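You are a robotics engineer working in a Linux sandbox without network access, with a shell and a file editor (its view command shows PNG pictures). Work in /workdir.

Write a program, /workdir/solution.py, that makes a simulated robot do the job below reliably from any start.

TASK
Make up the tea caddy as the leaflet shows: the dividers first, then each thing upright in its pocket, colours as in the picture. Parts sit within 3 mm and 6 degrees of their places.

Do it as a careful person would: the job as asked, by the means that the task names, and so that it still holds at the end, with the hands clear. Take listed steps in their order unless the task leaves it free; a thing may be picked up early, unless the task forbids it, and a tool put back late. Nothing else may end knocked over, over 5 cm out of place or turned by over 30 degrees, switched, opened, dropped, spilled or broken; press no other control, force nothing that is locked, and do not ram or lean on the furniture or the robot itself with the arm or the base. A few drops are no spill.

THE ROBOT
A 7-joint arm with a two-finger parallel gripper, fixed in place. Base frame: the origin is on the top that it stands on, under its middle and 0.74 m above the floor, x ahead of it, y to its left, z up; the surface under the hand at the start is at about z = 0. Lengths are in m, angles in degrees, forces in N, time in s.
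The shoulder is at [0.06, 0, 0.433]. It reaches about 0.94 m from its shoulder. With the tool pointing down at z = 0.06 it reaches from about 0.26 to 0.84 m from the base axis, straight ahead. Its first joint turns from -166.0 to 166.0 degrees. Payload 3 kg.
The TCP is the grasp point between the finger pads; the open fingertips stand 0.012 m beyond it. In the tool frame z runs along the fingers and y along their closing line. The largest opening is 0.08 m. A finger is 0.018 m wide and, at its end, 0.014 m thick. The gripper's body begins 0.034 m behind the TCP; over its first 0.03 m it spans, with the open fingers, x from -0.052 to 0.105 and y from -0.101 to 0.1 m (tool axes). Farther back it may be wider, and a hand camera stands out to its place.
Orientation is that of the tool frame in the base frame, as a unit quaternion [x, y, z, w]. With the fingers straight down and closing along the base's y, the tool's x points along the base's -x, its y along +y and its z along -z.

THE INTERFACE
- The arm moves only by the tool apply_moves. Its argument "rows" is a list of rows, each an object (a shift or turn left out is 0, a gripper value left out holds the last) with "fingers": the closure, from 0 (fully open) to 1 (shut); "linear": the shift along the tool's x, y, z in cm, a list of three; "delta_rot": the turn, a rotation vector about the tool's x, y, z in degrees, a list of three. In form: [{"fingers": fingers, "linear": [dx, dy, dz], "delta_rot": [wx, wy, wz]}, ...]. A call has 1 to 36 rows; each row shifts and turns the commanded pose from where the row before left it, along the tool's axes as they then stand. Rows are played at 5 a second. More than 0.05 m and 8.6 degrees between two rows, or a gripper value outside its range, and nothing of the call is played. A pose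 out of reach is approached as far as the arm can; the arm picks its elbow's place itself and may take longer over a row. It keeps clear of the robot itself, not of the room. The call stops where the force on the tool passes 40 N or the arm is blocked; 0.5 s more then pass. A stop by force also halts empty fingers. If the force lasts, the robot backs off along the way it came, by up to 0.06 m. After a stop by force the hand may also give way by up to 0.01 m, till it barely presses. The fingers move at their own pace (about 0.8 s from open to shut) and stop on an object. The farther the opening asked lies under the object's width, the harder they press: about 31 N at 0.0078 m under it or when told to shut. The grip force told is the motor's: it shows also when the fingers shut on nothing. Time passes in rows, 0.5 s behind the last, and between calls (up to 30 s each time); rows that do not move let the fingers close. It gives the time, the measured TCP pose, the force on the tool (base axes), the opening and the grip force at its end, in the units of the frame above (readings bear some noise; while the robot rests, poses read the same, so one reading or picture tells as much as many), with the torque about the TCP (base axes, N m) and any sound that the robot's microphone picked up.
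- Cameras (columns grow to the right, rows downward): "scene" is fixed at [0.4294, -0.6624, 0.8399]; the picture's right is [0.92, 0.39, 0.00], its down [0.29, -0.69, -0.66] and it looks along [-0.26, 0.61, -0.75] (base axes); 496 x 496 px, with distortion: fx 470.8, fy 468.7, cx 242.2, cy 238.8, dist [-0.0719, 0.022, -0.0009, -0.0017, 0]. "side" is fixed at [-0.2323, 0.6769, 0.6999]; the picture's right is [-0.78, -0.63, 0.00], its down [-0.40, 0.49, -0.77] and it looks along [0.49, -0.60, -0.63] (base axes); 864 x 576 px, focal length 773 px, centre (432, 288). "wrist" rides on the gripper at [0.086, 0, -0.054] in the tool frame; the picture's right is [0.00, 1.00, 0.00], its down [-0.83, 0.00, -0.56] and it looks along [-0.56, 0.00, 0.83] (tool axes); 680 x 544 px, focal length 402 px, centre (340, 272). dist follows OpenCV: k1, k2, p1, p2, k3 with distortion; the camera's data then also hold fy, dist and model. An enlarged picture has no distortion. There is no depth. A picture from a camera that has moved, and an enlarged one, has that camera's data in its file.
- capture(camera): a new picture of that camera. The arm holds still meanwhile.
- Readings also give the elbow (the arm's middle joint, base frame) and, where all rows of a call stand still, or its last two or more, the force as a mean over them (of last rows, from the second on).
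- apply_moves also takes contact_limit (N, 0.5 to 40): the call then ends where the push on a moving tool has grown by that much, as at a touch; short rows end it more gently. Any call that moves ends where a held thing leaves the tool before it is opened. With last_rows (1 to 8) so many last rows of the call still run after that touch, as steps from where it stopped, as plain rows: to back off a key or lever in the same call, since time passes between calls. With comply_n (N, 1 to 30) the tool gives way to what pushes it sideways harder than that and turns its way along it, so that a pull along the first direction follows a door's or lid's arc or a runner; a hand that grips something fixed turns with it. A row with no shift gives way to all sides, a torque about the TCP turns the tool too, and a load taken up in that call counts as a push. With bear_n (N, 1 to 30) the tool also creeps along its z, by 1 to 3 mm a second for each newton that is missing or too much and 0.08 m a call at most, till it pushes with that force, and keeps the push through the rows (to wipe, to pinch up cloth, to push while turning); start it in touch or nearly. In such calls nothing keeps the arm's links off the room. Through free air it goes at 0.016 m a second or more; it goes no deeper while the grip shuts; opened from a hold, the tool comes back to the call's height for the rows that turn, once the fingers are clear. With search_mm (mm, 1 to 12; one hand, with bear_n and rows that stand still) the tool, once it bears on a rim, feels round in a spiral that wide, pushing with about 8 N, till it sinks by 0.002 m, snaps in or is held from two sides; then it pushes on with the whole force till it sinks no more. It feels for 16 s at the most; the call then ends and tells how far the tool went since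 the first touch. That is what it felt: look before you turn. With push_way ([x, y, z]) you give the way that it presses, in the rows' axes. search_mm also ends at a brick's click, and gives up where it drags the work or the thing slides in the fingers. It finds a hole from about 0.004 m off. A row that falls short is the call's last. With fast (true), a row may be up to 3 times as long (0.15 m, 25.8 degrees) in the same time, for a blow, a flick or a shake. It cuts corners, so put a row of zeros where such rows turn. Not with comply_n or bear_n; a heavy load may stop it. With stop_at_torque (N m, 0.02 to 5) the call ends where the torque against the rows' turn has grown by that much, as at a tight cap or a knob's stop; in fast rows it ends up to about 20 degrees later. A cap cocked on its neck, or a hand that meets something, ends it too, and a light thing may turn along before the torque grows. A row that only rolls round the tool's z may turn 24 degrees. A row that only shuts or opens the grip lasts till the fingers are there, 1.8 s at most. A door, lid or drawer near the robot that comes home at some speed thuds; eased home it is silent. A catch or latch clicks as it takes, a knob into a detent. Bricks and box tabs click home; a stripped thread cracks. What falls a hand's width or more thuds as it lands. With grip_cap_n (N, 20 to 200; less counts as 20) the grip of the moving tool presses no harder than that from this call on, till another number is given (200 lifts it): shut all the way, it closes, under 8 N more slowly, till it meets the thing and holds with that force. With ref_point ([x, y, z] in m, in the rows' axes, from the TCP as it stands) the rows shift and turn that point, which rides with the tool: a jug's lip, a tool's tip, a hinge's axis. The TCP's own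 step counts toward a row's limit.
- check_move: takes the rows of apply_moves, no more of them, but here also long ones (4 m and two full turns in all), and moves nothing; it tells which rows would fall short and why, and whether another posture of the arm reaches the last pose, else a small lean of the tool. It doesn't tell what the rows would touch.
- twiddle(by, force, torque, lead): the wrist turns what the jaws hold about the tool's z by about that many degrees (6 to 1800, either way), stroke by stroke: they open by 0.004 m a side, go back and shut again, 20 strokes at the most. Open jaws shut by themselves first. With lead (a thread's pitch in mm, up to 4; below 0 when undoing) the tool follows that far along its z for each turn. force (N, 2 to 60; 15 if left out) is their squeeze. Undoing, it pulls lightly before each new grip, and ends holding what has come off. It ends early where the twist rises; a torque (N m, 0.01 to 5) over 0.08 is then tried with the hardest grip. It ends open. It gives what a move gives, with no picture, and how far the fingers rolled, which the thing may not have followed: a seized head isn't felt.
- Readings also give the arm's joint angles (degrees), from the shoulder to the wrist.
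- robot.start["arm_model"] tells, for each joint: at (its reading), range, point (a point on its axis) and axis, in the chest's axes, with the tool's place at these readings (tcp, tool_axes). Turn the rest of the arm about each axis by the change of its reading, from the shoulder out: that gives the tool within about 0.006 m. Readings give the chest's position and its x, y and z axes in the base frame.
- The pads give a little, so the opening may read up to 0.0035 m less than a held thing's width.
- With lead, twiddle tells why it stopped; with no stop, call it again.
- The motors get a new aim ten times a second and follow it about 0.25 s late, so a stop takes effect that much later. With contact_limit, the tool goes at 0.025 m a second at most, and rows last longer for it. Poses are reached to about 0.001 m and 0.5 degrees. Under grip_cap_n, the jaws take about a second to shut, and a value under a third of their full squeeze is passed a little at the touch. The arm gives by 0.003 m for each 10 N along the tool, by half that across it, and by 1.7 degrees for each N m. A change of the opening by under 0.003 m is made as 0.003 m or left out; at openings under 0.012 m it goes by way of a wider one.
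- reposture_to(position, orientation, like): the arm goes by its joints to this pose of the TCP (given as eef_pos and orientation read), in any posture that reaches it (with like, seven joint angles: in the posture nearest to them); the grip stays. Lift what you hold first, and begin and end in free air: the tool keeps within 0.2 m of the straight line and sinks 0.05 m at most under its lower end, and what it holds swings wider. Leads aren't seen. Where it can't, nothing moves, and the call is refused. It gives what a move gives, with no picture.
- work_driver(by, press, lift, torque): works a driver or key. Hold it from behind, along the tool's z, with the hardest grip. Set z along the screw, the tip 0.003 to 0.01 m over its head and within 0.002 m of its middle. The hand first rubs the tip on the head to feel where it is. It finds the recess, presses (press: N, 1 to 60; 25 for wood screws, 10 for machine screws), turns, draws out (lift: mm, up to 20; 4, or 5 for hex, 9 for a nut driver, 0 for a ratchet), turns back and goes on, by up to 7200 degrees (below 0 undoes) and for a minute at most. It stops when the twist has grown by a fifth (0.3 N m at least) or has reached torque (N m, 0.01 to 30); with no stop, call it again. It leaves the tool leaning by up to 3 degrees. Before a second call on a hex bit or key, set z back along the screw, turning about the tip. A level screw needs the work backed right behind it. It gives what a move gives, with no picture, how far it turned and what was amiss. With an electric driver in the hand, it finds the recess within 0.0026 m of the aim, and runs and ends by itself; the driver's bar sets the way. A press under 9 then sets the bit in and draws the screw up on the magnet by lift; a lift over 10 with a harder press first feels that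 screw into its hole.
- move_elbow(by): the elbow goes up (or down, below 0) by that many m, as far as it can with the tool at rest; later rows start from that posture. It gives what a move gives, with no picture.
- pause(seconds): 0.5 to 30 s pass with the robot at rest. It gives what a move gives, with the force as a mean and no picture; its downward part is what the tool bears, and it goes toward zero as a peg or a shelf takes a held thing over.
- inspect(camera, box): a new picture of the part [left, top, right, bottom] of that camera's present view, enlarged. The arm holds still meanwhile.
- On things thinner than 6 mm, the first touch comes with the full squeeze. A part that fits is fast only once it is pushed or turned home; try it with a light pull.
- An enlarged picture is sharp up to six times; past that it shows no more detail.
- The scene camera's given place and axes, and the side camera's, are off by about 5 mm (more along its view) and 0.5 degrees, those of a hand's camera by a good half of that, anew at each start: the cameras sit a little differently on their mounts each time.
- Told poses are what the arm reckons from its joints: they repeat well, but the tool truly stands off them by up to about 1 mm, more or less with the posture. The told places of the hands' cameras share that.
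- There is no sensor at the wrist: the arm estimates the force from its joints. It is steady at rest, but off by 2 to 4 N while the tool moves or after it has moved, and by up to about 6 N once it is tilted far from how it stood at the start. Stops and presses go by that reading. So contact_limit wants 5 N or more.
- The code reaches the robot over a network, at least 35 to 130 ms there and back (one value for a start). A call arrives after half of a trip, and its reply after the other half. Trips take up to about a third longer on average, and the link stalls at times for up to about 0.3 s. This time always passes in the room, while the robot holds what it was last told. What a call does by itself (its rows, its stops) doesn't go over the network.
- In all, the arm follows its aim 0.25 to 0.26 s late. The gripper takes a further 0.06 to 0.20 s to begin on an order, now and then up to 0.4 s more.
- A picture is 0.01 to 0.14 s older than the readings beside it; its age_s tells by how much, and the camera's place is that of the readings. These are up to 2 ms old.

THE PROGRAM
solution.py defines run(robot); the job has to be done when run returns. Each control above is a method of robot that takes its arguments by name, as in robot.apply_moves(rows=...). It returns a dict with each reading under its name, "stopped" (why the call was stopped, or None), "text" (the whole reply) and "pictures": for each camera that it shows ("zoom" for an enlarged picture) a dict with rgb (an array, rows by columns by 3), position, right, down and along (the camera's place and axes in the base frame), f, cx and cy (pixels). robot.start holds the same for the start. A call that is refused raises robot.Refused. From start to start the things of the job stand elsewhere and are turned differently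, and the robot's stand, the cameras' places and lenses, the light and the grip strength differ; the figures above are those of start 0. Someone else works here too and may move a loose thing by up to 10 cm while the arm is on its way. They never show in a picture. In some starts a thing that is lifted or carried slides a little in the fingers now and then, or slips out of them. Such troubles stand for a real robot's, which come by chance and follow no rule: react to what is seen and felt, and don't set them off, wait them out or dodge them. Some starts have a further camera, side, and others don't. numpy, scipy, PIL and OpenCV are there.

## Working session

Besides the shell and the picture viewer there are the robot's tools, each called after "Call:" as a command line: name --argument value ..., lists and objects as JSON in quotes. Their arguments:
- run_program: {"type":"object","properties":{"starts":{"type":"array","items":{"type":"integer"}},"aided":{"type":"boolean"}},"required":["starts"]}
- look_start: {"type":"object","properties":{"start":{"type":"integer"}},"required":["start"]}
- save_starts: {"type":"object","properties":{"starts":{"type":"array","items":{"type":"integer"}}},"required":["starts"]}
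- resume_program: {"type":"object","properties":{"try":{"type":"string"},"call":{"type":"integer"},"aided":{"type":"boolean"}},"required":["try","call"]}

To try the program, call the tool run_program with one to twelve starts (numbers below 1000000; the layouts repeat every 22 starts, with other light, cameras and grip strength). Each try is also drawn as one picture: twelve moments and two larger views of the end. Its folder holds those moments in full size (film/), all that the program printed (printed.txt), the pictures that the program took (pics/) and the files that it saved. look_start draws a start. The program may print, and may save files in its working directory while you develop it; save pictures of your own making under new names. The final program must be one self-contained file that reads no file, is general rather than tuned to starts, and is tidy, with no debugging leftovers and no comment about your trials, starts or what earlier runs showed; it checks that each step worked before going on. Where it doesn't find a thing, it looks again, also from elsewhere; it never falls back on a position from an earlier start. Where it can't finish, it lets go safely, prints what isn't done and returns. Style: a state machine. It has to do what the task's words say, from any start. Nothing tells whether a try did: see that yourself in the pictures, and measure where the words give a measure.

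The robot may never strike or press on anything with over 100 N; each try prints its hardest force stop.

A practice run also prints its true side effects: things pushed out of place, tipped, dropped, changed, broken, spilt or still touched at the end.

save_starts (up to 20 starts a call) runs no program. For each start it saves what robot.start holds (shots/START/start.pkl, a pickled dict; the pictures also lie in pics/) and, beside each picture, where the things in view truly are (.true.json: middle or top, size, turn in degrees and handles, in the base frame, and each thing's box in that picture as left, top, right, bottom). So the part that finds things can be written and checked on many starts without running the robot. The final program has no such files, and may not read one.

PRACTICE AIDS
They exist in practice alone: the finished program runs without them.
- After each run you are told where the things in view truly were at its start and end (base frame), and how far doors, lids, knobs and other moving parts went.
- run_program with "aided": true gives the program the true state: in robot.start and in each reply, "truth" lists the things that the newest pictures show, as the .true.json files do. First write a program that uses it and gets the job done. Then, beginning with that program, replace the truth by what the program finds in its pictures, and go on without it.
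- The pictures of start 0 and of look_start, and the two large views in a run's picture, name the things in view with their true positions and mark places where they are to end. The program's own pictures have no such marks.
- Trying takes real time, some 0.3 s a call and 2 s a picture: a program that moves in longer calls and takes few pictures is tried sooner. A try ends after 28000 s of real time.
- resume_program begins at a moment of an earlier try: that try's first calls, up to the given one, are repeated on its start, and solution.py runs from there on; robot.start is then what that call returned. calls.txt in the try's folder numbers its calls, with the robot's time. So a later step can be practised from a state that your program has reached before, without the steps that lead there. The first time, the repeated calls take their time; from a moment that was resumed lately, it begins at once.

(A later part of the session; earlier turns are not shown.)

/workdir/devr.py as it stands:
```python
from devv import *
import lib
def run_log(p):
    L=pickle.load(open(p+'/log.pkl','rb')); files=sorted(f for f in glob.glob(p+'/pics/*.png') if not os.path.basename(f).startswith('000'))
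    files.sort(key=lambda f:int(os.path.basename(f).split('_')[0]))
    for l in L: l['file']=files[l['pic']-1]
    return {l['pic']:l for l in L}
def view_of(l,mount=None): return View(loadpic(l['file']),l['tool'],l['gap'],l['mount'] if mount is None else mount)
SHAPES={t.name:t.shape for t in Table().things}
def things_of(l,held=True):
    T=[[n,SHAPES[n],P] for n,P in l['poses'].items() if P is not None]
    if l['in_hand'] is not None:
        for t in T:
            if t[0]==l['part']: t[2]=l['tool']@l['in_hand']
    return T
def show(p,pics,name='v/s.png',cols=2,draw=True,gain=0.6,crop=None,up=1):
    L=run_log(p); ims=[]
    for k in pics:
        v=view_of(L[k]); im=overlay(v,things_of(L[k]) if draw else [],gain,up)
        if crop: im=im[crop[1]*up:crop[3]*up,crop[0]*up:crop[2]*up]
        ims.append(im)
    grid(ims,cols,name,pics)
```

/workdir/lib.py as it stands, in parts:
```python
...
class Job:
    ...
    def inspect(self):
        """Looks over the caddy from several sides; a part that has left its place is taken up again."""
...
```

```bash
cd /workdir && sed -n '/plan teal pod/,/^FIND/p' runs/021_start21/printed.txt | cut -c1-190; sed -n '/plan yellow carton/,/no way to its/p' runs/021_start21/printed.txt | cut -c1-250;  python3 - <<'EOF'
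from devr import *
show('runs/021_start21',[71,73,74,77],gain=0.7)
EOF
```

```text
   plan teal pod grip [ 0.   0.  32.2] yaw 75 lean -0 cost 186 
APPROACH teal pod #196 t=266 cpu=49 
   p68 teal pod sup [0.77 0.85] len 95 moved [-2.51  1.28 -0.3   0.  ] err [ 0.11 -2.1   1.17] yaw 0.00 tilt 0.03/0
   p69 teal pod sup [0.77 0.85] len 100 moved [-0.16  0.39 -0.92 -0.  ] err [-0.04 -1.7   0.25] yaw 0.00 tilt 0.02/0
GRASP teal pod #202 t=276 cpu=49 
   p71 held sup [0.75 0.76] gap 31.3 d [-0.51 -0.12  0.53 -0.17  0.18 -0.18] err [ 0.31 -1.2  -0.92] yaw 0.00 tilt 0.05/0
   p72 held sup [0.91 0.92] gap 31.3 d [-0.59 -0.18  0.49 -0.13  0.18 -0.18] err [ 0.35 -1.28 -0.42] yaw 0.00 tilt 0.05/0
CARRY teal pod #208 t=282 cpu=49 
ALIGN teal pod #210 t=287 cpu=49 
   p73 held sup [0.89 0.92] gap 31.2 d [-0.55 -0.16  0.55 -0.17  0.19 -0.18] err [-0.74 -1.87 -0.9 ] yaw 0.00 tilt 0.03/0
   p73 caddy sup [0.66 0.66] len 1887 moved [ 0.49 -0.    0.17  0.1 ] err [-0.   -1.71 -0.59] yaw 0.50 tilt 0.24/0
   p74 held sup [0.82 0.82] gap 31.2 d [-0.56 -0.16  0.54 -0.19  0.19 -0.18] err [-0.18 -1.41 -0.36] yaw 0.00 tilt 0.02/0
   p74 caddy sup [0.69 0.69] len 1628 moved [-0.14  0.    0.25 -0.02] err [-0.12 -1.68 -0.35] yaw 0.48 tilt 0.18/0
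INSERT teal pod #214 t=291 cpu=50 
   #219 apply_moves stopped: stopped in row 9: touch z=0.0600 F=[0.3, -1.8, 0.4] gap=0.0310
   inserted [ 0.05  0.17 -0.11 -0.11 -0.19  0.16] F [0.3, -1.8, 0.4]
RELEASE teal pod #219 t=296 cpu=50 
   p77 teal pod sup [0.27 0.33] len 88 moved [0. 0. 0. 0.] err [ -0.37  -2.51 -68.26] yaw 0.00 tilt 0.18/0
teal pod: not where it was put
CHOOSE teal pod #223 t=309 cpu=50 
FIND  #223 t=309 cpu=50 
   plan yellow carton grip [ 0.  0. 58.] yaw 180 lean 24 cost 560 
APPROACH yellow carton #337 t=456 cpu=59 
   p114 yellow carton sup [0.89 0.9 ] len 175 moved [-0.15  1.14  0.08  0.09] err [ 0.27 -1.15 -1.69] yaw 0.08 tilt 0.06/0
   p115 yellow carton sup [0.86 0.86] len 255 moved [-0.12 -0.27  0.61  0.  ] err [ 0.12 -1.47 -1.08] yaw 0.08 tilt 0.15/0
GRASP yellow carton #345 t=468 cpu=59 
   p117 held sup [0.91 0.91] gap 46.9 d [-0.13  0.09 -0.11 -0.35  0.11  0.23] err [ 0.   -0.99 -1.53] yaw -0.08 tilt 0.17/0
   p118 held sup [0.93 0.94] gap 46.9 d [-0.24 -0.07 -0.03 -0.24  0.14  0.32] err [ 0.18 -0.92 -2.24] yaw -0.10 tilt 0.11/0
CARRY yellow carton #351 t=474 cpu=60 
   #352 reposture_to REFUSED it found no way there; nothing moved [-26.4  11.6 -34.7 159.  -73.8  17.  -33.3] -> [  25.14   12.59  -62.35  152.52 -129.27  -14.3    60.18]
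   #353 reposture_to REFUSED it found no way there; nothing moved [-26.4  11.6 -34.7 159.  -73.8  17.  -33.3] -> [  45.59   20.86  -63.93  141.08 -134.79  -23.76   57.4 ]
   #354 reposture_to REFUSED it found no way there; nothing moved [-26.4  11.6 -34.7 159.  -73.8  17.  -33.3] -> [  23.05   16.64  -63.54  151.41 -137.68  -20.85   63.93]
   #355 reposture_to REFUSED it found no way there; nothing moved [-26.4  11.6 -34.7 159.  -73.8  17.  -33.3] -> [  18.16   23.36  -58.53  143.65 -134.05  -16.25   51.65]
   #356 reposture_to REFUSED it found no way there; nothing moved [-26.4  11.6 -34.7 159.  -73.8  17.  -33.3] -> [  29.58   23.47  -67.19  146.86 -145.03  -15.84   64.51]
   #359 reposture_to REFUSED it found no way there; nothing moved [  -7.4   14.8  -19.6  159.    51.5   -8.3 -116.8] -> [   4.58   23.56   -4.96  155.78  138.86  -22.96 -185.  ]
yellow carton: no way to its place
   plan yellow carton grip [ 0.  0. 58.] yaw 360 lean 24 cost 482 
APPROACH yellow carton #377 t=500 cpu=62 
   p124 yellow carton sup [0.96 0.96] len 175 moved [-0.22  0.66  0.02 -0.01] err [ 0.28 -0.96 -0.9 ] yaw -0.19 tilt 0.02/0
   p125 yellow carton sup [0.94 0.94] len 259 moved [-0.35  0.51  0.07  0.06] err [-0.05 -0.46 -0.83] yaw -0.12 tilt 0.05/0
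GRASP yellow carton #383 t=509 cpu=62 
   p127 held sup [0.96 0.97] gap 46.9 d [-0.63 -0.08  0.25 -0.01 -0.08 -0.11] err [ 0.02 -1.28 -1.75] yaw -0.10 tilt 0.14/0
   p128 held sup [0.93 0.96] gap 46.9 d [-0.69 -0.09  0.36 -0.01 -0.02 -0.1 ] err [-0.5  -1.12 -2.16] yaw -0.11 tilt 0.14/0
CARRY yellow carton #389 t=515 cpu=63 
   #391 reposture_to REFUSED it found no way there; nothing moved [ 27.   21.2  -9.4 137.5 -95.1   4.1   6.9] -> [  44.29   23.8   -68.61  137.22 -130.46  -28.59   66.64]
   #392 reposture_to REFUSED it found no way there; nothing moved [ 27.   21.2  -9.4 137.5 -95.1   4.1   6.9] -> [  50.14   22.05  -62.16  139.26 -136.14  -25.28   60.65]
   #393 reposture_to REFUSED it found no way there; nothing moved [ 27.   21.2  -9.4 137.5 -95.1   4.1   6.9] -> [  32.1    18.54  -59.59  147.76 -140.9   -23.37   70.61]
ALIGN yellow carton #396 t=524 cpu=64 
   p129 held sup [0.92 0.92] gap 46.9 d [-0.6  -0.08  0.31 -0.   -0.02 -0.15] err [ 0.26 -1.11 -1.73] yaw -0.35 tilt 0.39/0
   p129 caddy sup [0.62 0.61] len 1020 moved [ 0.44 -0.53 -0.33  0.07] err [ 0.82 -1.08 -0.85] yaw 0.45 tilt 0.29/0
   p130 held sup [0.38 0.4  0.33 0.41 0.39 0.4  0.19 0.16] gap 46.9 d [-0.7  -0.09  0.26  0.05 -0.09 -0.13] err [ 0.65 -0.77 -1.63] yaw 0.28 tilt 0.36/0
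   p130 caddy sup [0.65 0.65] len 875 moved [ 0.12 -0.06 -0.04 -0.01] err [ 0.93 -1.15 -0.89] yaw 0.43 tilt 0.29/0
INSERT yellow carton #400 t=528 cpu=65 
   #405 apply_moves stopped: stopped in row 11: touch z=0.0666 F=[0.3, -1.5, -0.7] gap=0.0469
   inserted [-0.36  0.48 -0.63  0.11 -0.05 -0.15] F [0.3, -1.5, -0.7]
RELEASE yellow carton #405 t=533 cpu=65 
   p133 yellow carton sup [0.97 0.98] len 127 moved [-0.28  0.    0.05 -0.11] err [-0.22 -1.6  -0.8 ] yaw 0.33 tilt 0.46/0
   p133 caddy sup [0.65 0.65] len 1764 moved [-0.29 -0.05 -0.44  0.02] err [ 0.64 -1.19 -1.33] yaw 0.46 tilt 0.27/0
   seat [-0.38  0.43  0.    0.    0.   -0.13]
CHOOSE yellow carton #408 t=536 cpu=65 
   plan blue carton grip [ 0.  0. 58.] yaw 180 lean 12 cost 189 
APPROACH blue carton #408 t=536 cpu=66 
   p134 blue carton sup [0.74 0.74] len 255 moved [ 0.18  1.2   0.29 -0.  ] err [ 0.22 -0.46 -1.28] yaw -0.10 tilt 0.10/0
   p135 blue carton sup [0.67 0.67] len 303 moved [-0.06 -0.36  0.23  0.07] err [ 0.19 -0.8  -1.05] yaw -0.03 tilt 0.03/0
GRASP blue carton #415 t=546 cpu=66 
   p137 held sup [0.78 0.78] gap 46.9 d [-0.77  0.01 -0.06 -0.11  0.1  -0.16] err [ 0.62  0.05 -1.57] yaw -0.04 tilt 0.08/0
   p138 held sup [0.9 0.9] gap 46.9 d [-0.71  0.12 -0.04 -0.18  0.13 -0.16] err [ 0.96 -0.18 -1.89] yaw -0.06 tilt 0.13/0
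CARRY blue carton #421 t=551 cpu=66 
ALIGN blue carton #424 t=557 cpu=66 
   p139 held sup [0.88 0.87] gap 46.9 d [-0.68  0.08 -0.03 -0.12  0.14 -0.18] err [-0.79 -2.02 -2.12] yaw -0.47 tilt 0.24/0
   p139 caddy sup [0.68 0.68] len 990 moved [-0.59 -0.45  0.45  0.04] err [ 0.03 -1.6  -0.87] yaw 0.50 tilt 0.13/0
   p140 held sup [0.87 0.87] gap 46.9 d [-0.69  0.05 -0.04 -0.14  0.11 -0.18] err [-1.39 -2.22 -1.3 ] yaw 0.48 tilt 0.25/0
   p140 caddy sup [0.64 0.64] len 799 moved [-0.09 -0.13 -0.01 -0.08] err [-0.04 -1.7  -0.88] yaw 0.41 tilt 0.16/0
INSERT blue carton #428 t=561 cpu=67 
   #433 apply_moves stopped: stopped in row 11: touch z=0.0661 F=[0.0, -2.1, -0.2] gap=0.0469
   inserted [-0.2   0.59 -0.54  0.16  0.02  0.07] F [0.0, -2.1, -0.2]
RELEASE blue carton #433 t=567 cpu=67 
   p143 blue carton sup [0.91 0.87] len 211 moved [ 0.12  0.75 -0.23  0.04] err [-1.1  -1.85 -1.31] yaw 0.45 tilt 0.74/0
   p143 caddy sup [0.69 0.69] len 2111 moved [ 0.23  0.26 -0.36  0.14] err [ 0.21 -1.47 -1.24] yaw 0.55 tilt 0.25/0
   seat [ 1.04  0.46  0.    0.    0.   -0.1 ]
CHOOSE blue carton #436 t=570 cpu=68 
   plan green carton grip [ 0.  0. 58.] yaw 360 lean 12 cost 192 
APPROACH green carton #436 t=570 cpu=68 
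   p144 green carton sup [0.71 0.7 ] len 251 moved [0.22 1.03 0.47 0.23] err [ 1.04 -1.07 -1.54] yaw 0.02 tilt 0.03/0
   p145 green carton sup [0.71 0.71] len 303 moved [-0.54  0.27  0.35  0.06] err [ 0.5  -0.82 -1.19] yaw 0.08 tilt 0.03/0
GRASP green carton #442 t=578 cpu=68 
   p147 held sup [0.82 0.84] gap 46.9 d [-0.13 -0.43  0.7   0.28 -0.03 -0.04] err [ 1.43 -0.8  -1.57] yaw 0.01 tilt 0.42/1
   p148 held sup [0.83 0.84] gap 46.9 d [-0.23 -0.41  0.77  0.31  0.   -0.01] err [ 1.   -0.86 -1.77] yaw -0.04 tilt 0.50/1
CARRY green carton #448 t=584 cpu=68 
ALIGN green carton #451 t=589 cpu=69 
   p149 held sup [0.83 0.85] gap 46.9 d [-0.04 -0.45  0.72  0.38  0.03 -0.  ] err [-0.48 -1.55 -1.85] yaw -0.38 tilt 0.40/0
   p149 caddy sup [0.64 0.64] len 1281 moved [ 0.09  0.2   0.39 -0.13] err [ 0.27 -1.3  -0.85] yaw 0.43 tilt 0.19/0
   p150 held sup [0.42 0.44 0.27 0.6  0.43 0.43 0.23 0.17] gap 46.9 d [-0.19 -0.42  0.68  0.26 -0.05 -0.  ] err [-1.28 -1.59 -1.38] yaw -0.43 tilt 0.14/0
   p150 caddy sup [0.64 0.64] len 1043 moved [-0.11 -0.46 -0.1   0.06] err [ 0.15 -1.73 -0.95] yaw 0.49 tilt 0.11/0
INSERT green carton #455 t=593 cpu=70 
   inserted [-0.12 -0.44 -0.85 -0.12 -0.14  0.08] F [0.9, -2.2, 4.7]
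RELEASE green carton #460 t=598 cpu=70 
   p153 green carton sup [0.83 0.86] len 139 moved [0.18 0.25 0.1  0.07] err [-0.27 -1.   -0.79] yaw -0.45 tilt 0.88/0
   p153 caddy sup [0.69 0.69] len 2174 moved [0.25 0.85 0.27 0.1 ] err [ 0.42 -0.91 -0.67] yaw 0.58 tilt 0.24/0
   seat [ 0.56 -0.23  0.    0.    0.   -0.03]
CHOOSE green carton #463 t=602 cpu=71 
   plan sugar pot grip [ 0.  0. 43.] yaw 270 lean -0 cost 277 
APPROACH sugar pot #463 t=602 cpu=71 
   p154 sugar pot sup [0.67 0.67] len 821 moved [-1.36  0.71  0.16 -0.  ] err [-1.21 -0.65 -1.11] yaw 0.16 tilt 0.09/0
   p155 sugar pot sup [0.61 0.61] len 667 moved [-0.27  0.17 -0.23 -0.06] err [-1.48 -0.46 -1.34] yaw 0.10 tilt 0.06/0
GRASP sugar pot #469 t=610 cpu=71 
   p157 held sup [0.64 0.63] gap 74.0 d [-0.05 -0.14  0.44 -0.01 -0.01  0.15] err [-1.28 -0.29 -1.59] yaw 0.15 tilt 0.12/0
   p158 held sup [0.61 0.61] gap 74.0 d [-0.15 -0.12  0.49 -0.06 -0.05  0.03] err [-0.96 -0.31 -1.9 ] yaw 0.25 tilt 0.20/0
CARRY sugar pot #475 t=620 cpu=72 
ALIGN sugar pot #478 t=626 cpu=72 
   p159 held sup [0.69 0.69] gap 74.0 d [ 0.14 -0.13  0.55  0.   -0.01  0.14] err [-0.98 -0.48 -1.59] yaw 0.28 tilt 0.07/0
   p159 caddy sup [0.71 0.71] len 1443 moved [-0.43  0.27 -0.46 -0.12] err [-0.1  -0.62 -1.13] yaw 0.46 tilt 0.16/0
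   p160 held sup [0.65 0.65] gap 74.0 d [ 0.08 -0.11  0.63  0.07 -0.03  0.21] err [-1.44 -0.77 -1.67] yaw 0.20 tilt 0.12/0
   p160 caddy sup [0.72 0.72] len 995 moved [-0.4  -0.07  0.06 -0.04] err [-0.44 -0.73 -1.08] yaw 0.42 tilt 0.23/0
INSERT sugar pot #482 t=630 cpu=73 
   #487 apply_moves stopped: stopped in row 11: touch z=0.0519 F=[0.3, -2.4, -0.7] gap=0.0740
   inserted [-0.12 -0.17 -0.28 -0.07  0.14 -0.19] F [0.3, -2.4, -0.7]
RELEASE sugar pot #487 t=636 cpu=73 
   p163 sugar pot sup [0.56 0.56] len 689 moved [ 1.22 -1.21 -0.1  -0.01] err [ 0.19 -0.89 -1.27] yaw 0.41 tilt 0.43/0
   p163 caddy sup [0.62 0.62] len 2668 moved [ 0.45 -0.03 -0.82  0.11] err [-0.01 -0.7  -1.89] yaw 0.53 tilt 0.02/0
   seat [-0.13 -1.21  0.    0.    0.   -0.12]
CHOOSE sugar pot #490 t=639 cpu=74 
   plan lid grip [ 0.  0. 27.] yaw 180 lean 12 cost 130 
APPROACH lid #490 t=639 cpu=74 
   p164 lid sup [0.83 0.84] len 381 moved [-1.62 -1.03 -0.51  0.22] err [-0.42 -1.66 -0.75] yaw 0.18 tilt 0.03/0
   p165 lid sup [0.81 0.82] len 297 moved [-0.29 -0.17 -0.45  0.02] err [-0.71 -1.84 -1.2 ] yaw 0.20 tilt 0.07/0
GRASP lid #497 t=652 cpu=75 
   p167 held sup [0.79 0.78] gap 16.8 d [-0.24 -0.19  0.32  0.45  0.03 -0.29] err [-0.49 -2.33 -0.93] yaw 0.29 tilt 0.09/0
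   p168 held sup [0.68 0.77] gap 16.8 d [-0.22 -0.13  0.29  0.45  0.02 -0.32] err [-0.95 -1.66 -1.19] yaw 0.35 tilt 0.09/0
CARRY lid #503 t=657 cpu=75 
   #504 reposture_to REFUSED it found no way there; nothing moved [ -35.8   30.8   26.3  144.3  -70.6    3.2 -168.2] -> [ -59.84   23.67   14.15  152.24 -126.61   -7.95 -145.  ]
   #505 reposture_to REFUSED it found no way there; nothing moved [ -35.8   30.8   26.3  144.3  -70.6    3.2 -168.2] -> [ -58.95   24.01   14.66  150.67 -133.24   -8.37 -137.  ]
ALIGN lid #508 t=662 cpu=75 
   p169 held sup [0.68 0.79] gap 16.8 d [ 0.46 -0.19  0.28  0.27 -0.24 -0.35] err [-0.29 -0.9   0.03] yaw 0.36 tilt 0.37/0
   p169 caddy sup [0.66 0.66] len 1310 moved [-0.06 -0.77  0.83 -0.07] err [-0.04 -1.5  -1.06] yaw 0.47 tilt 0.16/0
   p170 held sup [0.76 0.72] gap 16.8 d [ 0.45 -0.21  0.24  0.28 -0.27 -0.32] err [-0.77 -1.7  -0.89] yaw 0.35 tilt 0.10/0
   p170 caddy sup [0.62 0.62] len 1108 moved [-0.31 -0.1   0.05 -0.02] err [-0.35 -1.61 -1.02] yaw 0.44 tilt 0.20/0
INSERT lid #512 t=665 cpu=76 
   #517 apply_moves stopped: stopped in row 4: touch z=0.0691 F=[-0.4, -2.9, 1.3] gap=0.0168
   inserted [ 0.23 -0.35  0.42 -0.11 -0.   -0.03] F [-0.4, -2.9, 1.3]
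RELEASE lid #517 t=669 cpu=76 
   p173 lid sup [0.78 0.77] len 337 moved [ 0.54 -0.56 -0.05 -0.05] err [-0.53 -1.3  -1.15] yaw 0.27 tilt 0.25/0
   p173 caddy sup [0.6 0.6] len 1785 moved [ 0.57 -0.01 -0.7   0.02] err [ 0.23 -1.6  -1.72] yaw 0.46 tilt 0.18/0
   seat [-0.39 -0.33  0.    0.    0.   -0.07]
CHOOSE lid #520 t=672 cpu=77 
   plan left cup grip [ 0.  0. 65.] yaw 120 lean -0 cost 205 
APPROACH left cup #520 t=672 cpu=80 
   p174 left cup sup [0.72 0.73] len 415 moved [-0.74  1.07  0.7  -0.  ] err [-0.22 -0.22 -0.8 ] yaw 0.00 tilt 0.08/0
   p175 left cup sup [0.64 0.64] len 418 moved [-0.06  0.11 -0.12 -0.  ] err [-0.3  -0.09 -0.92] yaw 0.00 tilt 0.05/0
GRASP left cup #526 t=684 cpu=80 
   p177 held sup [0.66 0.66] gap 55.0 d [ 0.05 -0.02 -0.05 -0.06 -0.14  0.11] err [-0.21 -0.19 -0.68] yaw 0.00 tilt 0.12/0
   p178 held sup [0.62 0.64] gap 55.0 d [-0.05 -0.08 -0.03  0.01 -0.18  0.11] err [-0.49 -0.68 -0.21] yaw 0.00 tilt 0.20/0
CARRY left cup #532 t=690 cpu=80 
ALIGN left cup #534 t=693 cpu=81 
   p179 held sup [0.53 0.56 0.23 0.19 0.49 0.31 0.24 0.12] gap 55.0 d [-0.04  0.06 -0.03 -0.13 -0.2   0.11] err [-0.95 -0.68 -0.54] yaw 0.00 tilt 0.33/0
   p179 caddy sup [0.54 0.54] len 1860 moved [-0.33  0.98  0.47  0.01] err [-0.11 -0.62 -1.25] yaw 0.47 tilt 0.12/0
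   p180 held sup [0.53 0.54 0.24 0.16 0.45 0.28 0.11 0.12] gap 55.0 d [ 0.06 -0.04 -0.05 -0.02 -0.16  0.11] err [-0.69 -0.48 -0.54] yaw 0.00 tilt 0.39/0
   p180 caddy sup [0.65 0.65] len 1345 moved [-0.34  0.23  0.09 -0.03] err [-0.48 -0.43 -1.16] yaw 0.45 tilt 0.24/0
INSERT left cup #538 t=698 cpu=83 
   #543 apply_moves stopped: stopped in row 11: touch z=0.0741 F=[0.4, -1.9, -1.0] gap=0.0550
   inserted [ 0.33 -0.12  0.91 -0.01 -0.14  0.01] F [0.4, -1.9, -1.0]
RELEASE left cup #543 t=704 cpu=83 
   p183 left cup sup [0.61 0.61] len 408 moved [-0.15  0.11  0.16  0.  ] err [-0.95 -0.65 -1.36] yaw 0.00 tilt 0.64/0
   p183 caddy sup [0.59 0.59] len 2254 moved [-0.18 -0.05 -1.03  0.06] err [-0.62 -0.44 -2.19] yaw 0.50 tilt 0.18/0
   seat [ 0.3  -0.28  0.    0.    0.   -0.  ]
CHOOSE left cup #546 t=707 cpu=84 
   plan right cup grip [ 0.  0. 65.] yaw 60 lean 12 cost 154 
APPROACH right cup #546 t=707 cpu=86 
   p184 right cup sup [0.72 0.76] len 379 moved [-0.89  0.4  -1.68 -0.  ] err [-0.27 -1.11  0.73] yaw 0.00 tilt 0.07/0
   p185 right cup sup [0.64 0.65] len 413 moved [ 0.16  0.45 -1.44 -0.  ] err [-0.08 -0.62 -0.72] yaw 0.00 tilt 0.02/0
GRASP right cup #552 t=717 cpu=86 
   p187 held sup [0.65 0.65] gap 56.1 d [-0.13  0.04  0.35 -0.06 -0.07 -0.16] err [-0.04 -0.79 -0.88] yaw 0.00 tilt 0.02/0
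   p188 held sup [0.55 0.59] gap 56.1 d [-0.27 -0.06  0.23  0.02 -0.16 -0.14] err [ 0.52 -0.87 -0.79] yaw 0.00 tilt 0.11/0
CARRY right cup #558 t=723 cpu=86 
ALIGN right cup #560 t=727 cpu=87 
   p189 held sup [0.61 0.61] gap 56.1 d [-0.21  0.03  0.42 -0.04 -0.08 -0.16] err [-0.85 -1.47 -1.61] yaw 0.00 tilt 0.29/0
   p189 caddy sup [0.57 0.57] len 1769 moved [ 0.82 -0.85  1.14  0.04] err [ 0.15 -1.27 -1.05] yaw 0.54 tilt 0.06/0
   p190 held sup [0.6 0.6] gap 56.1 d [-0.16  0.11  0.26 -0.1  -0.1  -0.17] err [-0.36 -0.61 -0.69] yaw 0.00 tilt 0.21/0
   p190 caddy sup [0.57 0.57] len 1182 moved [-0.24 -0.1   0.22  0.13] err [-0.04 -1.37 -0.83] yaw 0.67 tilt 0.14/0
INSERT right cup #564 t=731 cpu=87 
   #569 apply_moves stopped: stopped in row 11: touch z=0.0740 F=[0.1, -3.1, 0.2] gap=0.0561
   inserted [ 0.16  0.32  0.06 -0.08 -0.22  0.18] F [0.1, -3.1, 0.2]
RELEASE right cup #569 t=737 cpu=87 
   p193 right cup sup [0.71 0.71] len 371 moved [-0.37  0.49 -0.09 -0.  ] err [-0.91 -0.74 -1.13] yaw 0.00 tilt 0.49/0
   p193 caddy sup [0.55 0.55] len 2460 moved [-0.09 -0.22 -0.64 -0.1 ] err [-0.15 -1.54 -1.47] yaw 0.57 tilt 0.18/0
   seat [0.21 0.24 0.   0.   0.   0.  ]
CHOOSE right cup #572 t=739 cpu=88 
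INSPECT  #572 t=739 cpu=88 
   p194 caddy sup [0.55 0.55] len 3677 moved [ 0.81  0.82  0.11 -0.09] err [ 0.59 -0.8  -1.36] yaw 0.48 tilt 0.19/0
     insp long divider sup 0.62 len 356 off [-0.35 -1.37 -0.    0.64  0.3  -0.01]
     insp left divider sup 0.95 len 140 off [-0.11  0.41 -0.    0.08  0.1  -0.09]
     insp right divider sup 0.85 len 180 off [ 0.03 -0.45 -0.04  0.2  -0.1  -0.13]
     insp pod block sup 0.45 len 534 off [-0.02 -0.63  0.18  0.18 -0.08 -0.77]
     insp purple pod sup 0.94 len 76 off [ 0.59  0.08  0.1   0.14  0.05 -0.  ]
     insp gold pod sup 0.83 len 74 off [ 0.56 -0.54  0.06  0.32  0.15 -0.  ]
     insp red carton sup 0.69 len 175 off [ 0.21  0.86  0.05  0.3   0.43 -0.06]
     insp yellow carton sup 0.73 len 203 off [-0.08  0.03  0.03  0.13  0.23 -0.16]
     insp blue carton sup 0.64 len 170 off [ 1.06  0.07 -0.04  0.24 -0.05  0.  ]
     insp green carton sup 0.81 len 147 off [ 0.47 -0.63 -0.05  0.21 -0.13  0.04]
     insp sugar pot sup 0.75 len 514 off [-1.14 -0.77  0.94 -0.17 -0.32 -0.18]
     insp lid sup 0.74 len 350 off [-1.32  0.15  0.75 -0.51  0.12 -0.06]
     insp left cup sup 0.68 len 313 off [ 0.4  -0.15  0.34  0.15  0.21 -0.  ]
     insp right cup sup 0.79 len 211 off [ 0.33  0.24  0.37  0.03 -0.07  0.  ]
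   p195 caddy sup [0.6 0.6] len 3534 moved [-0.07 -0.1   0.12 -0.02] err [ 0.55 -0.91 -1.24] yaw 0.47 tilt 0.16/0
     insp long divider sup 0.42 len 356 off [-0.35 -0.69  0.05  0.25  0.06  0.18]
     insp left divider sup 0.83 len 140 off [-0.05  0.43 -0.01  0.03  0.16 -0.07]
     insp right divider sup 0.70 len 180 off [ 0.04 -0.56 -0.04  0.32  0.02 -0.02]
     insp pod block sup 0.52 len 532 off [-0.03 -0.53  0.05 -0.1  -0.38 -0.55]
     insp purple pod sup 0.84 len 76 off [ 0.49  0.17  0.08  0.05 -0.05  0.  ]
     insp gold pod sup 0.79 len 74 off [ 0.5  -0.56  0.04  0.2   0.07 -0.  ]
     insp red carton sup 0.59 len 109 off [ 0.69  0.91 -0.01  0.06  0.6   0.05]
     insp yellow carton sup 0.72 len 203 off [-0.14  0.09  0.06  0.    0.22 -0.15]
     insp blue carton sup 0.65 len 170 off [ 1.04  0.17 -0.08  0.18  0.04  0.01]
     insp green carton sup 0.81 len 151 off [ 0.51 -0.48 -0.1   0.1  -0.05  0.05]
     insp sugar pot sup 0.57 len 514 off [-0.71 -0.89  1.61 -0.31 -0.23 -0.53]
     insp lid sup 0.71 len 350 off [-0.99  0.15  1.35 -0.71 -0.05 -0.48]
     insp left cup sup 0.74 len 250 off [ 0.2  -0.1   0.49 -0.03 -0.01 -0.  ]
     insp right cup sup 0.84 len 227 off [ 0.39  0.35  0.41  0.02 -0.11  0.  ]
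   p196 caddy sup [0.57 0.57] len 3683 moved [ 0.11 -0.38  0.07  0.08] err [ 0.63 -1.28 -1.17] yaw 0.54 tilt 0.20/0
     insp long divider sup 0.59 len 361 off [ 0.67 -1.39  0.12  0.7   0.02 -0.09]
     insp left divider sup 0.90 len 140 off [-0.11  0.47  0.02  0.05  0.01 -0.06]
     insp right divider sup 0.86 len 180 off [ 0.01 -0.41 -0.06  0.18 -0.13 -0.13]
     insp pod block sup 0.45 len 532 off [-0.02 -0.61  0.22  0.21 -0.05 -0.79]
     insp purple pod sup 0.93 len 76 off [ 0.58  0.08  0.09  0.18  0.03 -0.  ]
     insp gold pod sup 0.83 len 74 off [ 0.56 -0.51  0.07  0.33  0.15 -0.  ]
     insp red carton sup 0.72 len 175 off [ 0.32  0.95  0.11  0.26  0.58 -0.05]
     insp yellow carton sup 0.79 len 203 off [-0.07  0.1   0.07  0.15  0.2  -0.18]
     insp blue carton sup 0.55 len 126 off [ 0.99  0.06 -0.02  0.27 -0.1   0.03]
     insp green carton sup 0.77 len 155 off [ 0.5  -0.69 -0.04  0.21 -0.15  0.03]
     insp sugar pot sup 0.73 len 514 off [-1.2  -0.73  1.01 -0.01 -0.28 -0.24]
     insp lid sup 0.75 len 350 off [-1.4   0.13  0.81 -0.25  0.12 -0.13]
     insp left cup sup 0.63 len 316 off [ 0.42 -0.15  0.29  0.1  -0.    0.  ]
     insp right cup sup 0.85 len 225 off [ 0.33  0.24  0.3   0.04 -0.02  0.  ]
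RETIRE  #582 t=754 cpu=91 
Not in place: teal pod
FINAL BAD teal pod 342.5 mm 0 deg tilt 180 worst 342.5
                                                                                                                                                                                                                                                          
                                                                                                                                                                                                                                                          

END calls 582 pics 196 t=754 cpu=91
```

View /workdir/v/s.png

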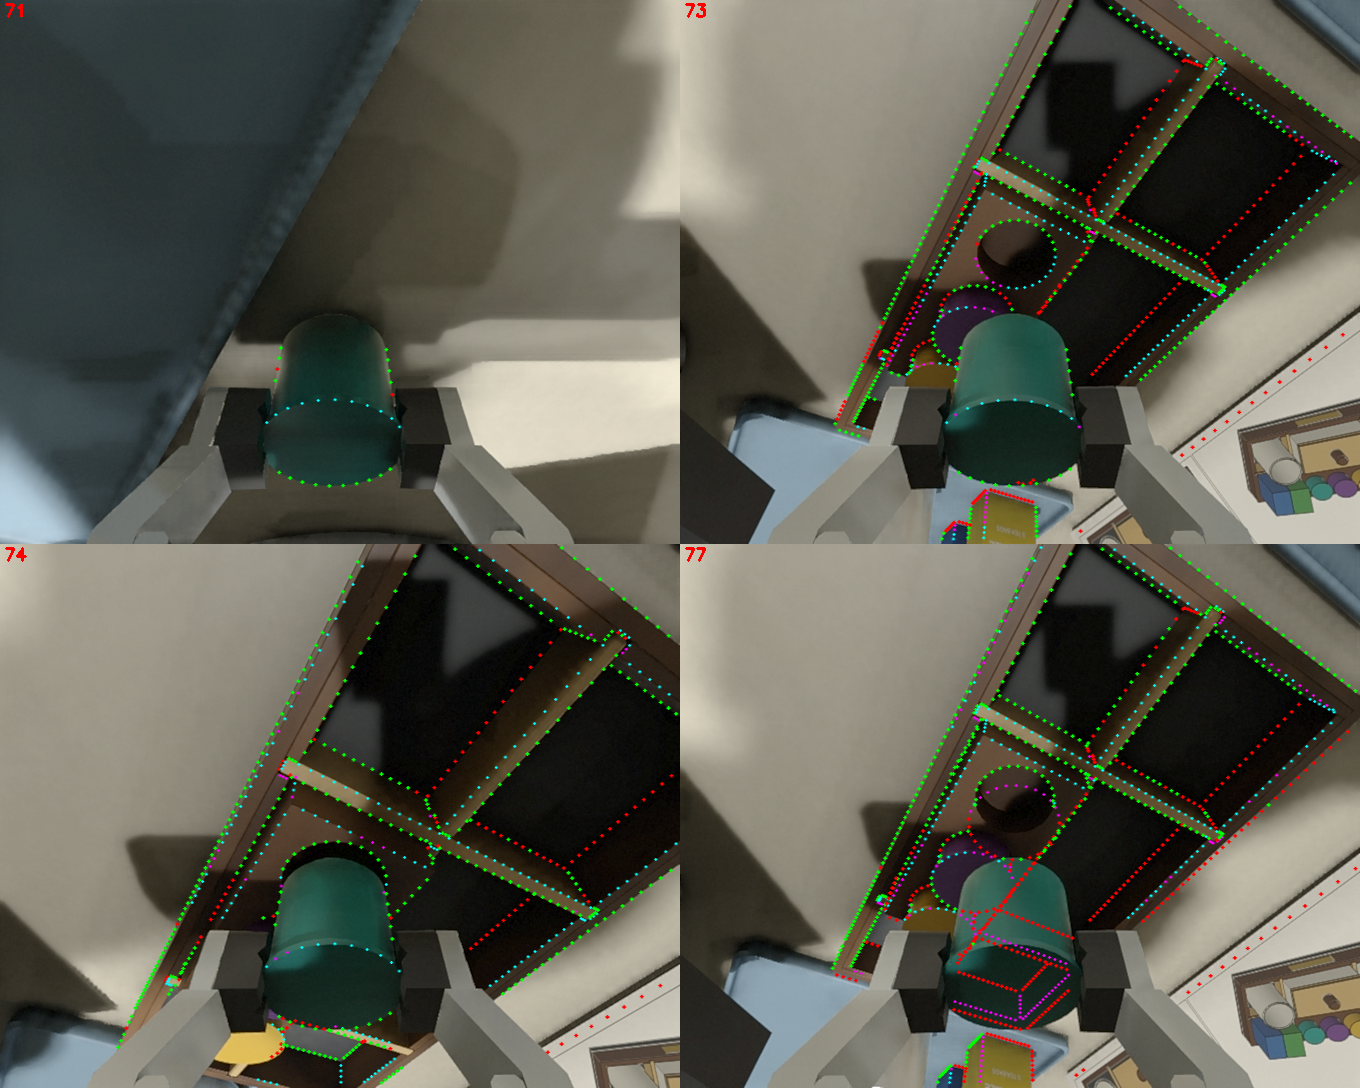

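```bash
cd /workdir && sed -n '217,226p' runs/021_start21/calls.txt | cut -c1-330; python3 - <<'EOF'
import pickle
L=pickle.load(open('runs/021_start21/log.pkl','rb'))
for l in L:
    if 74<=l['pic']<=79: print(l['pic'],l['call'],l['gap'],l['force'],l['tool'][:3,3])
EOF
```

```text
217 303.2 s apply_moves
218 303.3 s capture
219 309.2 s apply_moves
220 310.1 s apply_moves
221 312.5 s reposture_to
222 314.8 s reposture_to
223 315.8 s apply_moves
224 315.8 s capture
225 317.9 s reposture_to
226 319.9 s reposture_to
74 214 0.0312 [0.6, -2.1, -0.7] [ 0.30924574 -0.03684308  0.08037838]
77 222 0.0312 [-0.4, -2.1, -1.7] [ 0.30950428 -0.03641588  0.12796651]
78 228 0.0313 [1.1, -0.9, -2.0] [ 0.3783272  -0.04611661  0.32727808]
79 232 0.0313 [-1.0, -0.6, -0.3] [0.36251574 0.00780689 0.33502125]
```

```bash
cd /workdir && sed -n '208,221p' runs/021_start21/calls.txt | cut -c1-330; head -3 runs/021_start21/calls.txt; python3 - <<'EOF'
import pickle,glob
from lib import *
for d in sorted(glob.glob('runs/02[01]*')):
    L=pickle.load(open(d+'/log.pkl','rb'))
    print(d,[ (l['pic'],l['part'],round(l['gap']*1000,1)) for a,l in zip(L,L[1:]) if a['in_hand'] is not None and l['in_hand'] is None and l['gap']-a['gap']<0.004 and 'pot' not in str(l['part'])])
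EOF
```

```text
208 288.4 s apply_moves
209 290.7 s apply_moves
210 290.8 s capture
211 292.2 s apply_moves
212 292.2 s capture
213 293.4 s apply_moves
214 293.5 s capture
215 296.1 s apply_moves
216 301.9 s apply_moves
217 303.2 s apply_moves
218 303.3 s capture
219 309.2 s apply_moves
220 310.1 s apply_moves
221 312.5 s reposture_to
1 1.6 s apply_moves
2 3.9 s reposture_to
3 5.0 s apply_moves
runs/020_start1 []
runs/020_start14 []
runs/020_start2 []
runs/020_start4 []
runs/020_start6 []
runs/020_start9 []
runs/021_start10 []
runs/021_start11 []
runs/021_start12 []
runs/021_start13 []
runs/021_start15 []
runs/021_start21 [(77, 'teal pod', 31.2)]
runs/021_start3 []
runs/021_start5 []
```

```bash
cd /workdir && cat > solution.py <<'EOF'
def run(robot):
    s=robot.start; print({k:s[k] for k in ('eef_pos','finger_gap','grasp_force','wrist_force')})
    def grip(mm,n=2):
        r=robot.apply_moves(rows=[{"fingers":1-mm/80}]+[{}]*(n-1))
        print('ask',mm,'t',r['t'],'gap',r['finger_gap'],'force',r['grasp_force'],r['wrist_force'],r['stopped']); return r
    r=grip(42); print(r['text'][:900])
    robot.inspect(camera='wrist',box=[220,330,460,520])
    for mm in (48,42,0,42,56,64,80):
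        r=grip(mm)
        if r['finger_gap']>0.038: break
EOF
```

```text
(no output)
```

Call:
resume_program --try "021_start21" --call 215

```text
start 21: the program ran to its end; ended at 341 s after 9 calls; force stops 0; side effects: tea pod teal is still touched; picture: runs/022_start21/film.png
truly, at the start (base frame, m): tea caddy middle [0.308, -0.085, 0.016], turned 45.0 degrees; long divider middle [0.598, 0.046, 0.015], turned -135.0 degrees; sugar pot lid middle [0.491, 0.053, 0.018], turned -135.0 degrees; short divider middle [0.608, 0.127, 0.015], turned -135.0 degrees; short divider middle [0.573, 0.163, 0.015], turned -135.0 degrees; purple coffee pod middle [-0.004, -0.288, 0.02], turned -55.0 degrees; gold coffee pod middle [0.036, -0.38, 0.02], turned 52.0 degrees; teal coffee pod middle [-0.051, -0.22, 0.016], turned 164.0 degrees; sugar pot middle [0.421, 0.124, 0.024], turned -135.0 degrees; pod block middle [0.514, 0.217, 0.021], turned -135.0 degrees; tea cup middle [0.157, -0.235, 0.035], turned 118.0 degrees; tea cup middle [0.086, -0.329, 0.035], turned -29.0 degrees; mint tea carton middle [0.084, -0.439, 0.036], turned -135.0 degrees; breakfast tea carton middle [0.129, -0.394, 0.036], turned -135.0 degrees; camomile tea carton middle [0.22, -0.303, 0.036], turned -135.0 degrees; jasmine tea carton middle [0.175, -0.349, 0.036], turned -135.0 degrees
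truly, at the end (base frame, m): tea caddy middle [0.308, -0.085, 0.016], turned 45.0 degrees; long divider middle [0.304, -0.08, 0.021], turned -135.0 degrees; sugar pot lid middle [0.491, 0.053, 0.018], turned -135.0 degrees; short divider middle [0.349, -0.044, 0.021], turned 135.0 degrees; short divider middle [0.268, -0.127, 0.021], turned 135.0 degrees; purple coffee pod middle [0.285, -0.061, 0.044], turned 64.0 degrees; gold coffee pod middle [0.26, -0.086, 0.044], turned 7.0 degrees; teal coffee pod middle [0.309, -0.036, 0.044], turned -17.0 degrees; sugar pot middle [0.421, 0.124, 0.024], turned -135.0 degrees; pod block middle [0.284, -0.061, 0.027], turned 45.0 degrees; tea cup middle [0.157, -0.235, 0.035], turned 118.0 degrees; tea cup middle [0.086, -0.329, 0.035], turned -29.0 degrees; mint tea carton middle [0.084, -0.439, 0.036], turned -135.0 degrees; breakfast tea carton middle [0.129, -0.394, 0.036], turned -135.0 degrees; camomile tea carton middle [0.22, -0.303, 0.036], turned -135.0 degrees; jasmine tea carton middle [0.175, -0.349, 0.036], turned -135.0 degrees
{'eef_pos': [0.3091, -0.0357, 0.0602], 'finger_gap': 0.0312, 'grasp_force': 40.0, 'wrist_force': [0.0, -2.1, -0.5]}
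ask 42 t 301.0 gap 0.0313 force 0.1 [0.0, -2.3, -1.2] None
t: 301.0
eef_pos: [0.3091, -0.0357, 0.0602]
orientation: [0.796, 0.605, -0.002, -0.003]
wrist_force: [0.0, -2.3, -1.2]
mean force: [0.08, -2.39, -1.16]
moment: [0.09, 0.16, -0.01]
finger_gap: 0.0313
grasp_force: 0.1
joint angles: [8.1, 33.0, -2.3, 149.0, 137.8, 2.1, -26.1]
elbow: [0.299, 0.0311, 0.6531]
joints allow a turn about the tool's z of: [180.0, -260.0]
chest position: [-0.0, 0.0, 0.4331]
chest axes: [[1.0, 0.0, 0.0], [0.0, 1.0, 0.0], [0.0, 0.0, 1.0]]
ask 48 t 306.9 gap 0.0313 force 0.1 [0.1, -2.3, -1.1] None
ask 42 t 312.6 gap 0.0313 force 0.0 [0.1, -2.2, -1.2] None
ask 0 t 318.4 gap 0.0313 force 42.3 [0.0, -2.3, -1.2] None
ask 42 t 324.2 gap 0.0313 force 0.0 [-0.1, -2.3, -1.2] None
ask 56 t 329.9 gap 0.0313 force 0.0 [-0.1, -2.3, -1.1] None
ask 64 t 335.7 gap 0.0315 force 0.1 [-0.1, -2.4, -1.1] None
ask 80 t 341.4 gap 0.0315 force 0.1 [-0.2, -2.4, -1.1] None
```

```bash
cd /workdir && wc -l src/*.py && cat build.sh && ls
```

```text
  128 src/00_head.py
  127 src/10_kin.py
  242 src/20_shapes.py
  279 src/30_vision.py
  147 src/40_detect.py
  189 src/50_plan.py
  194 src/60_parts.py
  108 src/70_arm.py
  553 src/80_job.py
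 1967 total
#!/bin/bash
# usage: build.sh [exp file]; with an exp file its run() replaces the real one
cd /workdir; cat src/*.py > lib.py; cat lib.py $1 > solution.py; python3 -c "import ast;ast.parse(open('solution.py').read())"
ba.py
body.py
build.sh
dev.py
devr.py
devv.py
dims.py
dims2.py
exp
explib.py
kin.py
lib.py
mont.py
offs.py
old
pics
runs
shots
solution.py
src
start0
sub.py
summ.py
summ.txt
summ2.py
tasm.py
tdet.py
tfit.py
tplan.py
tpod.py
tshow.py
v
```

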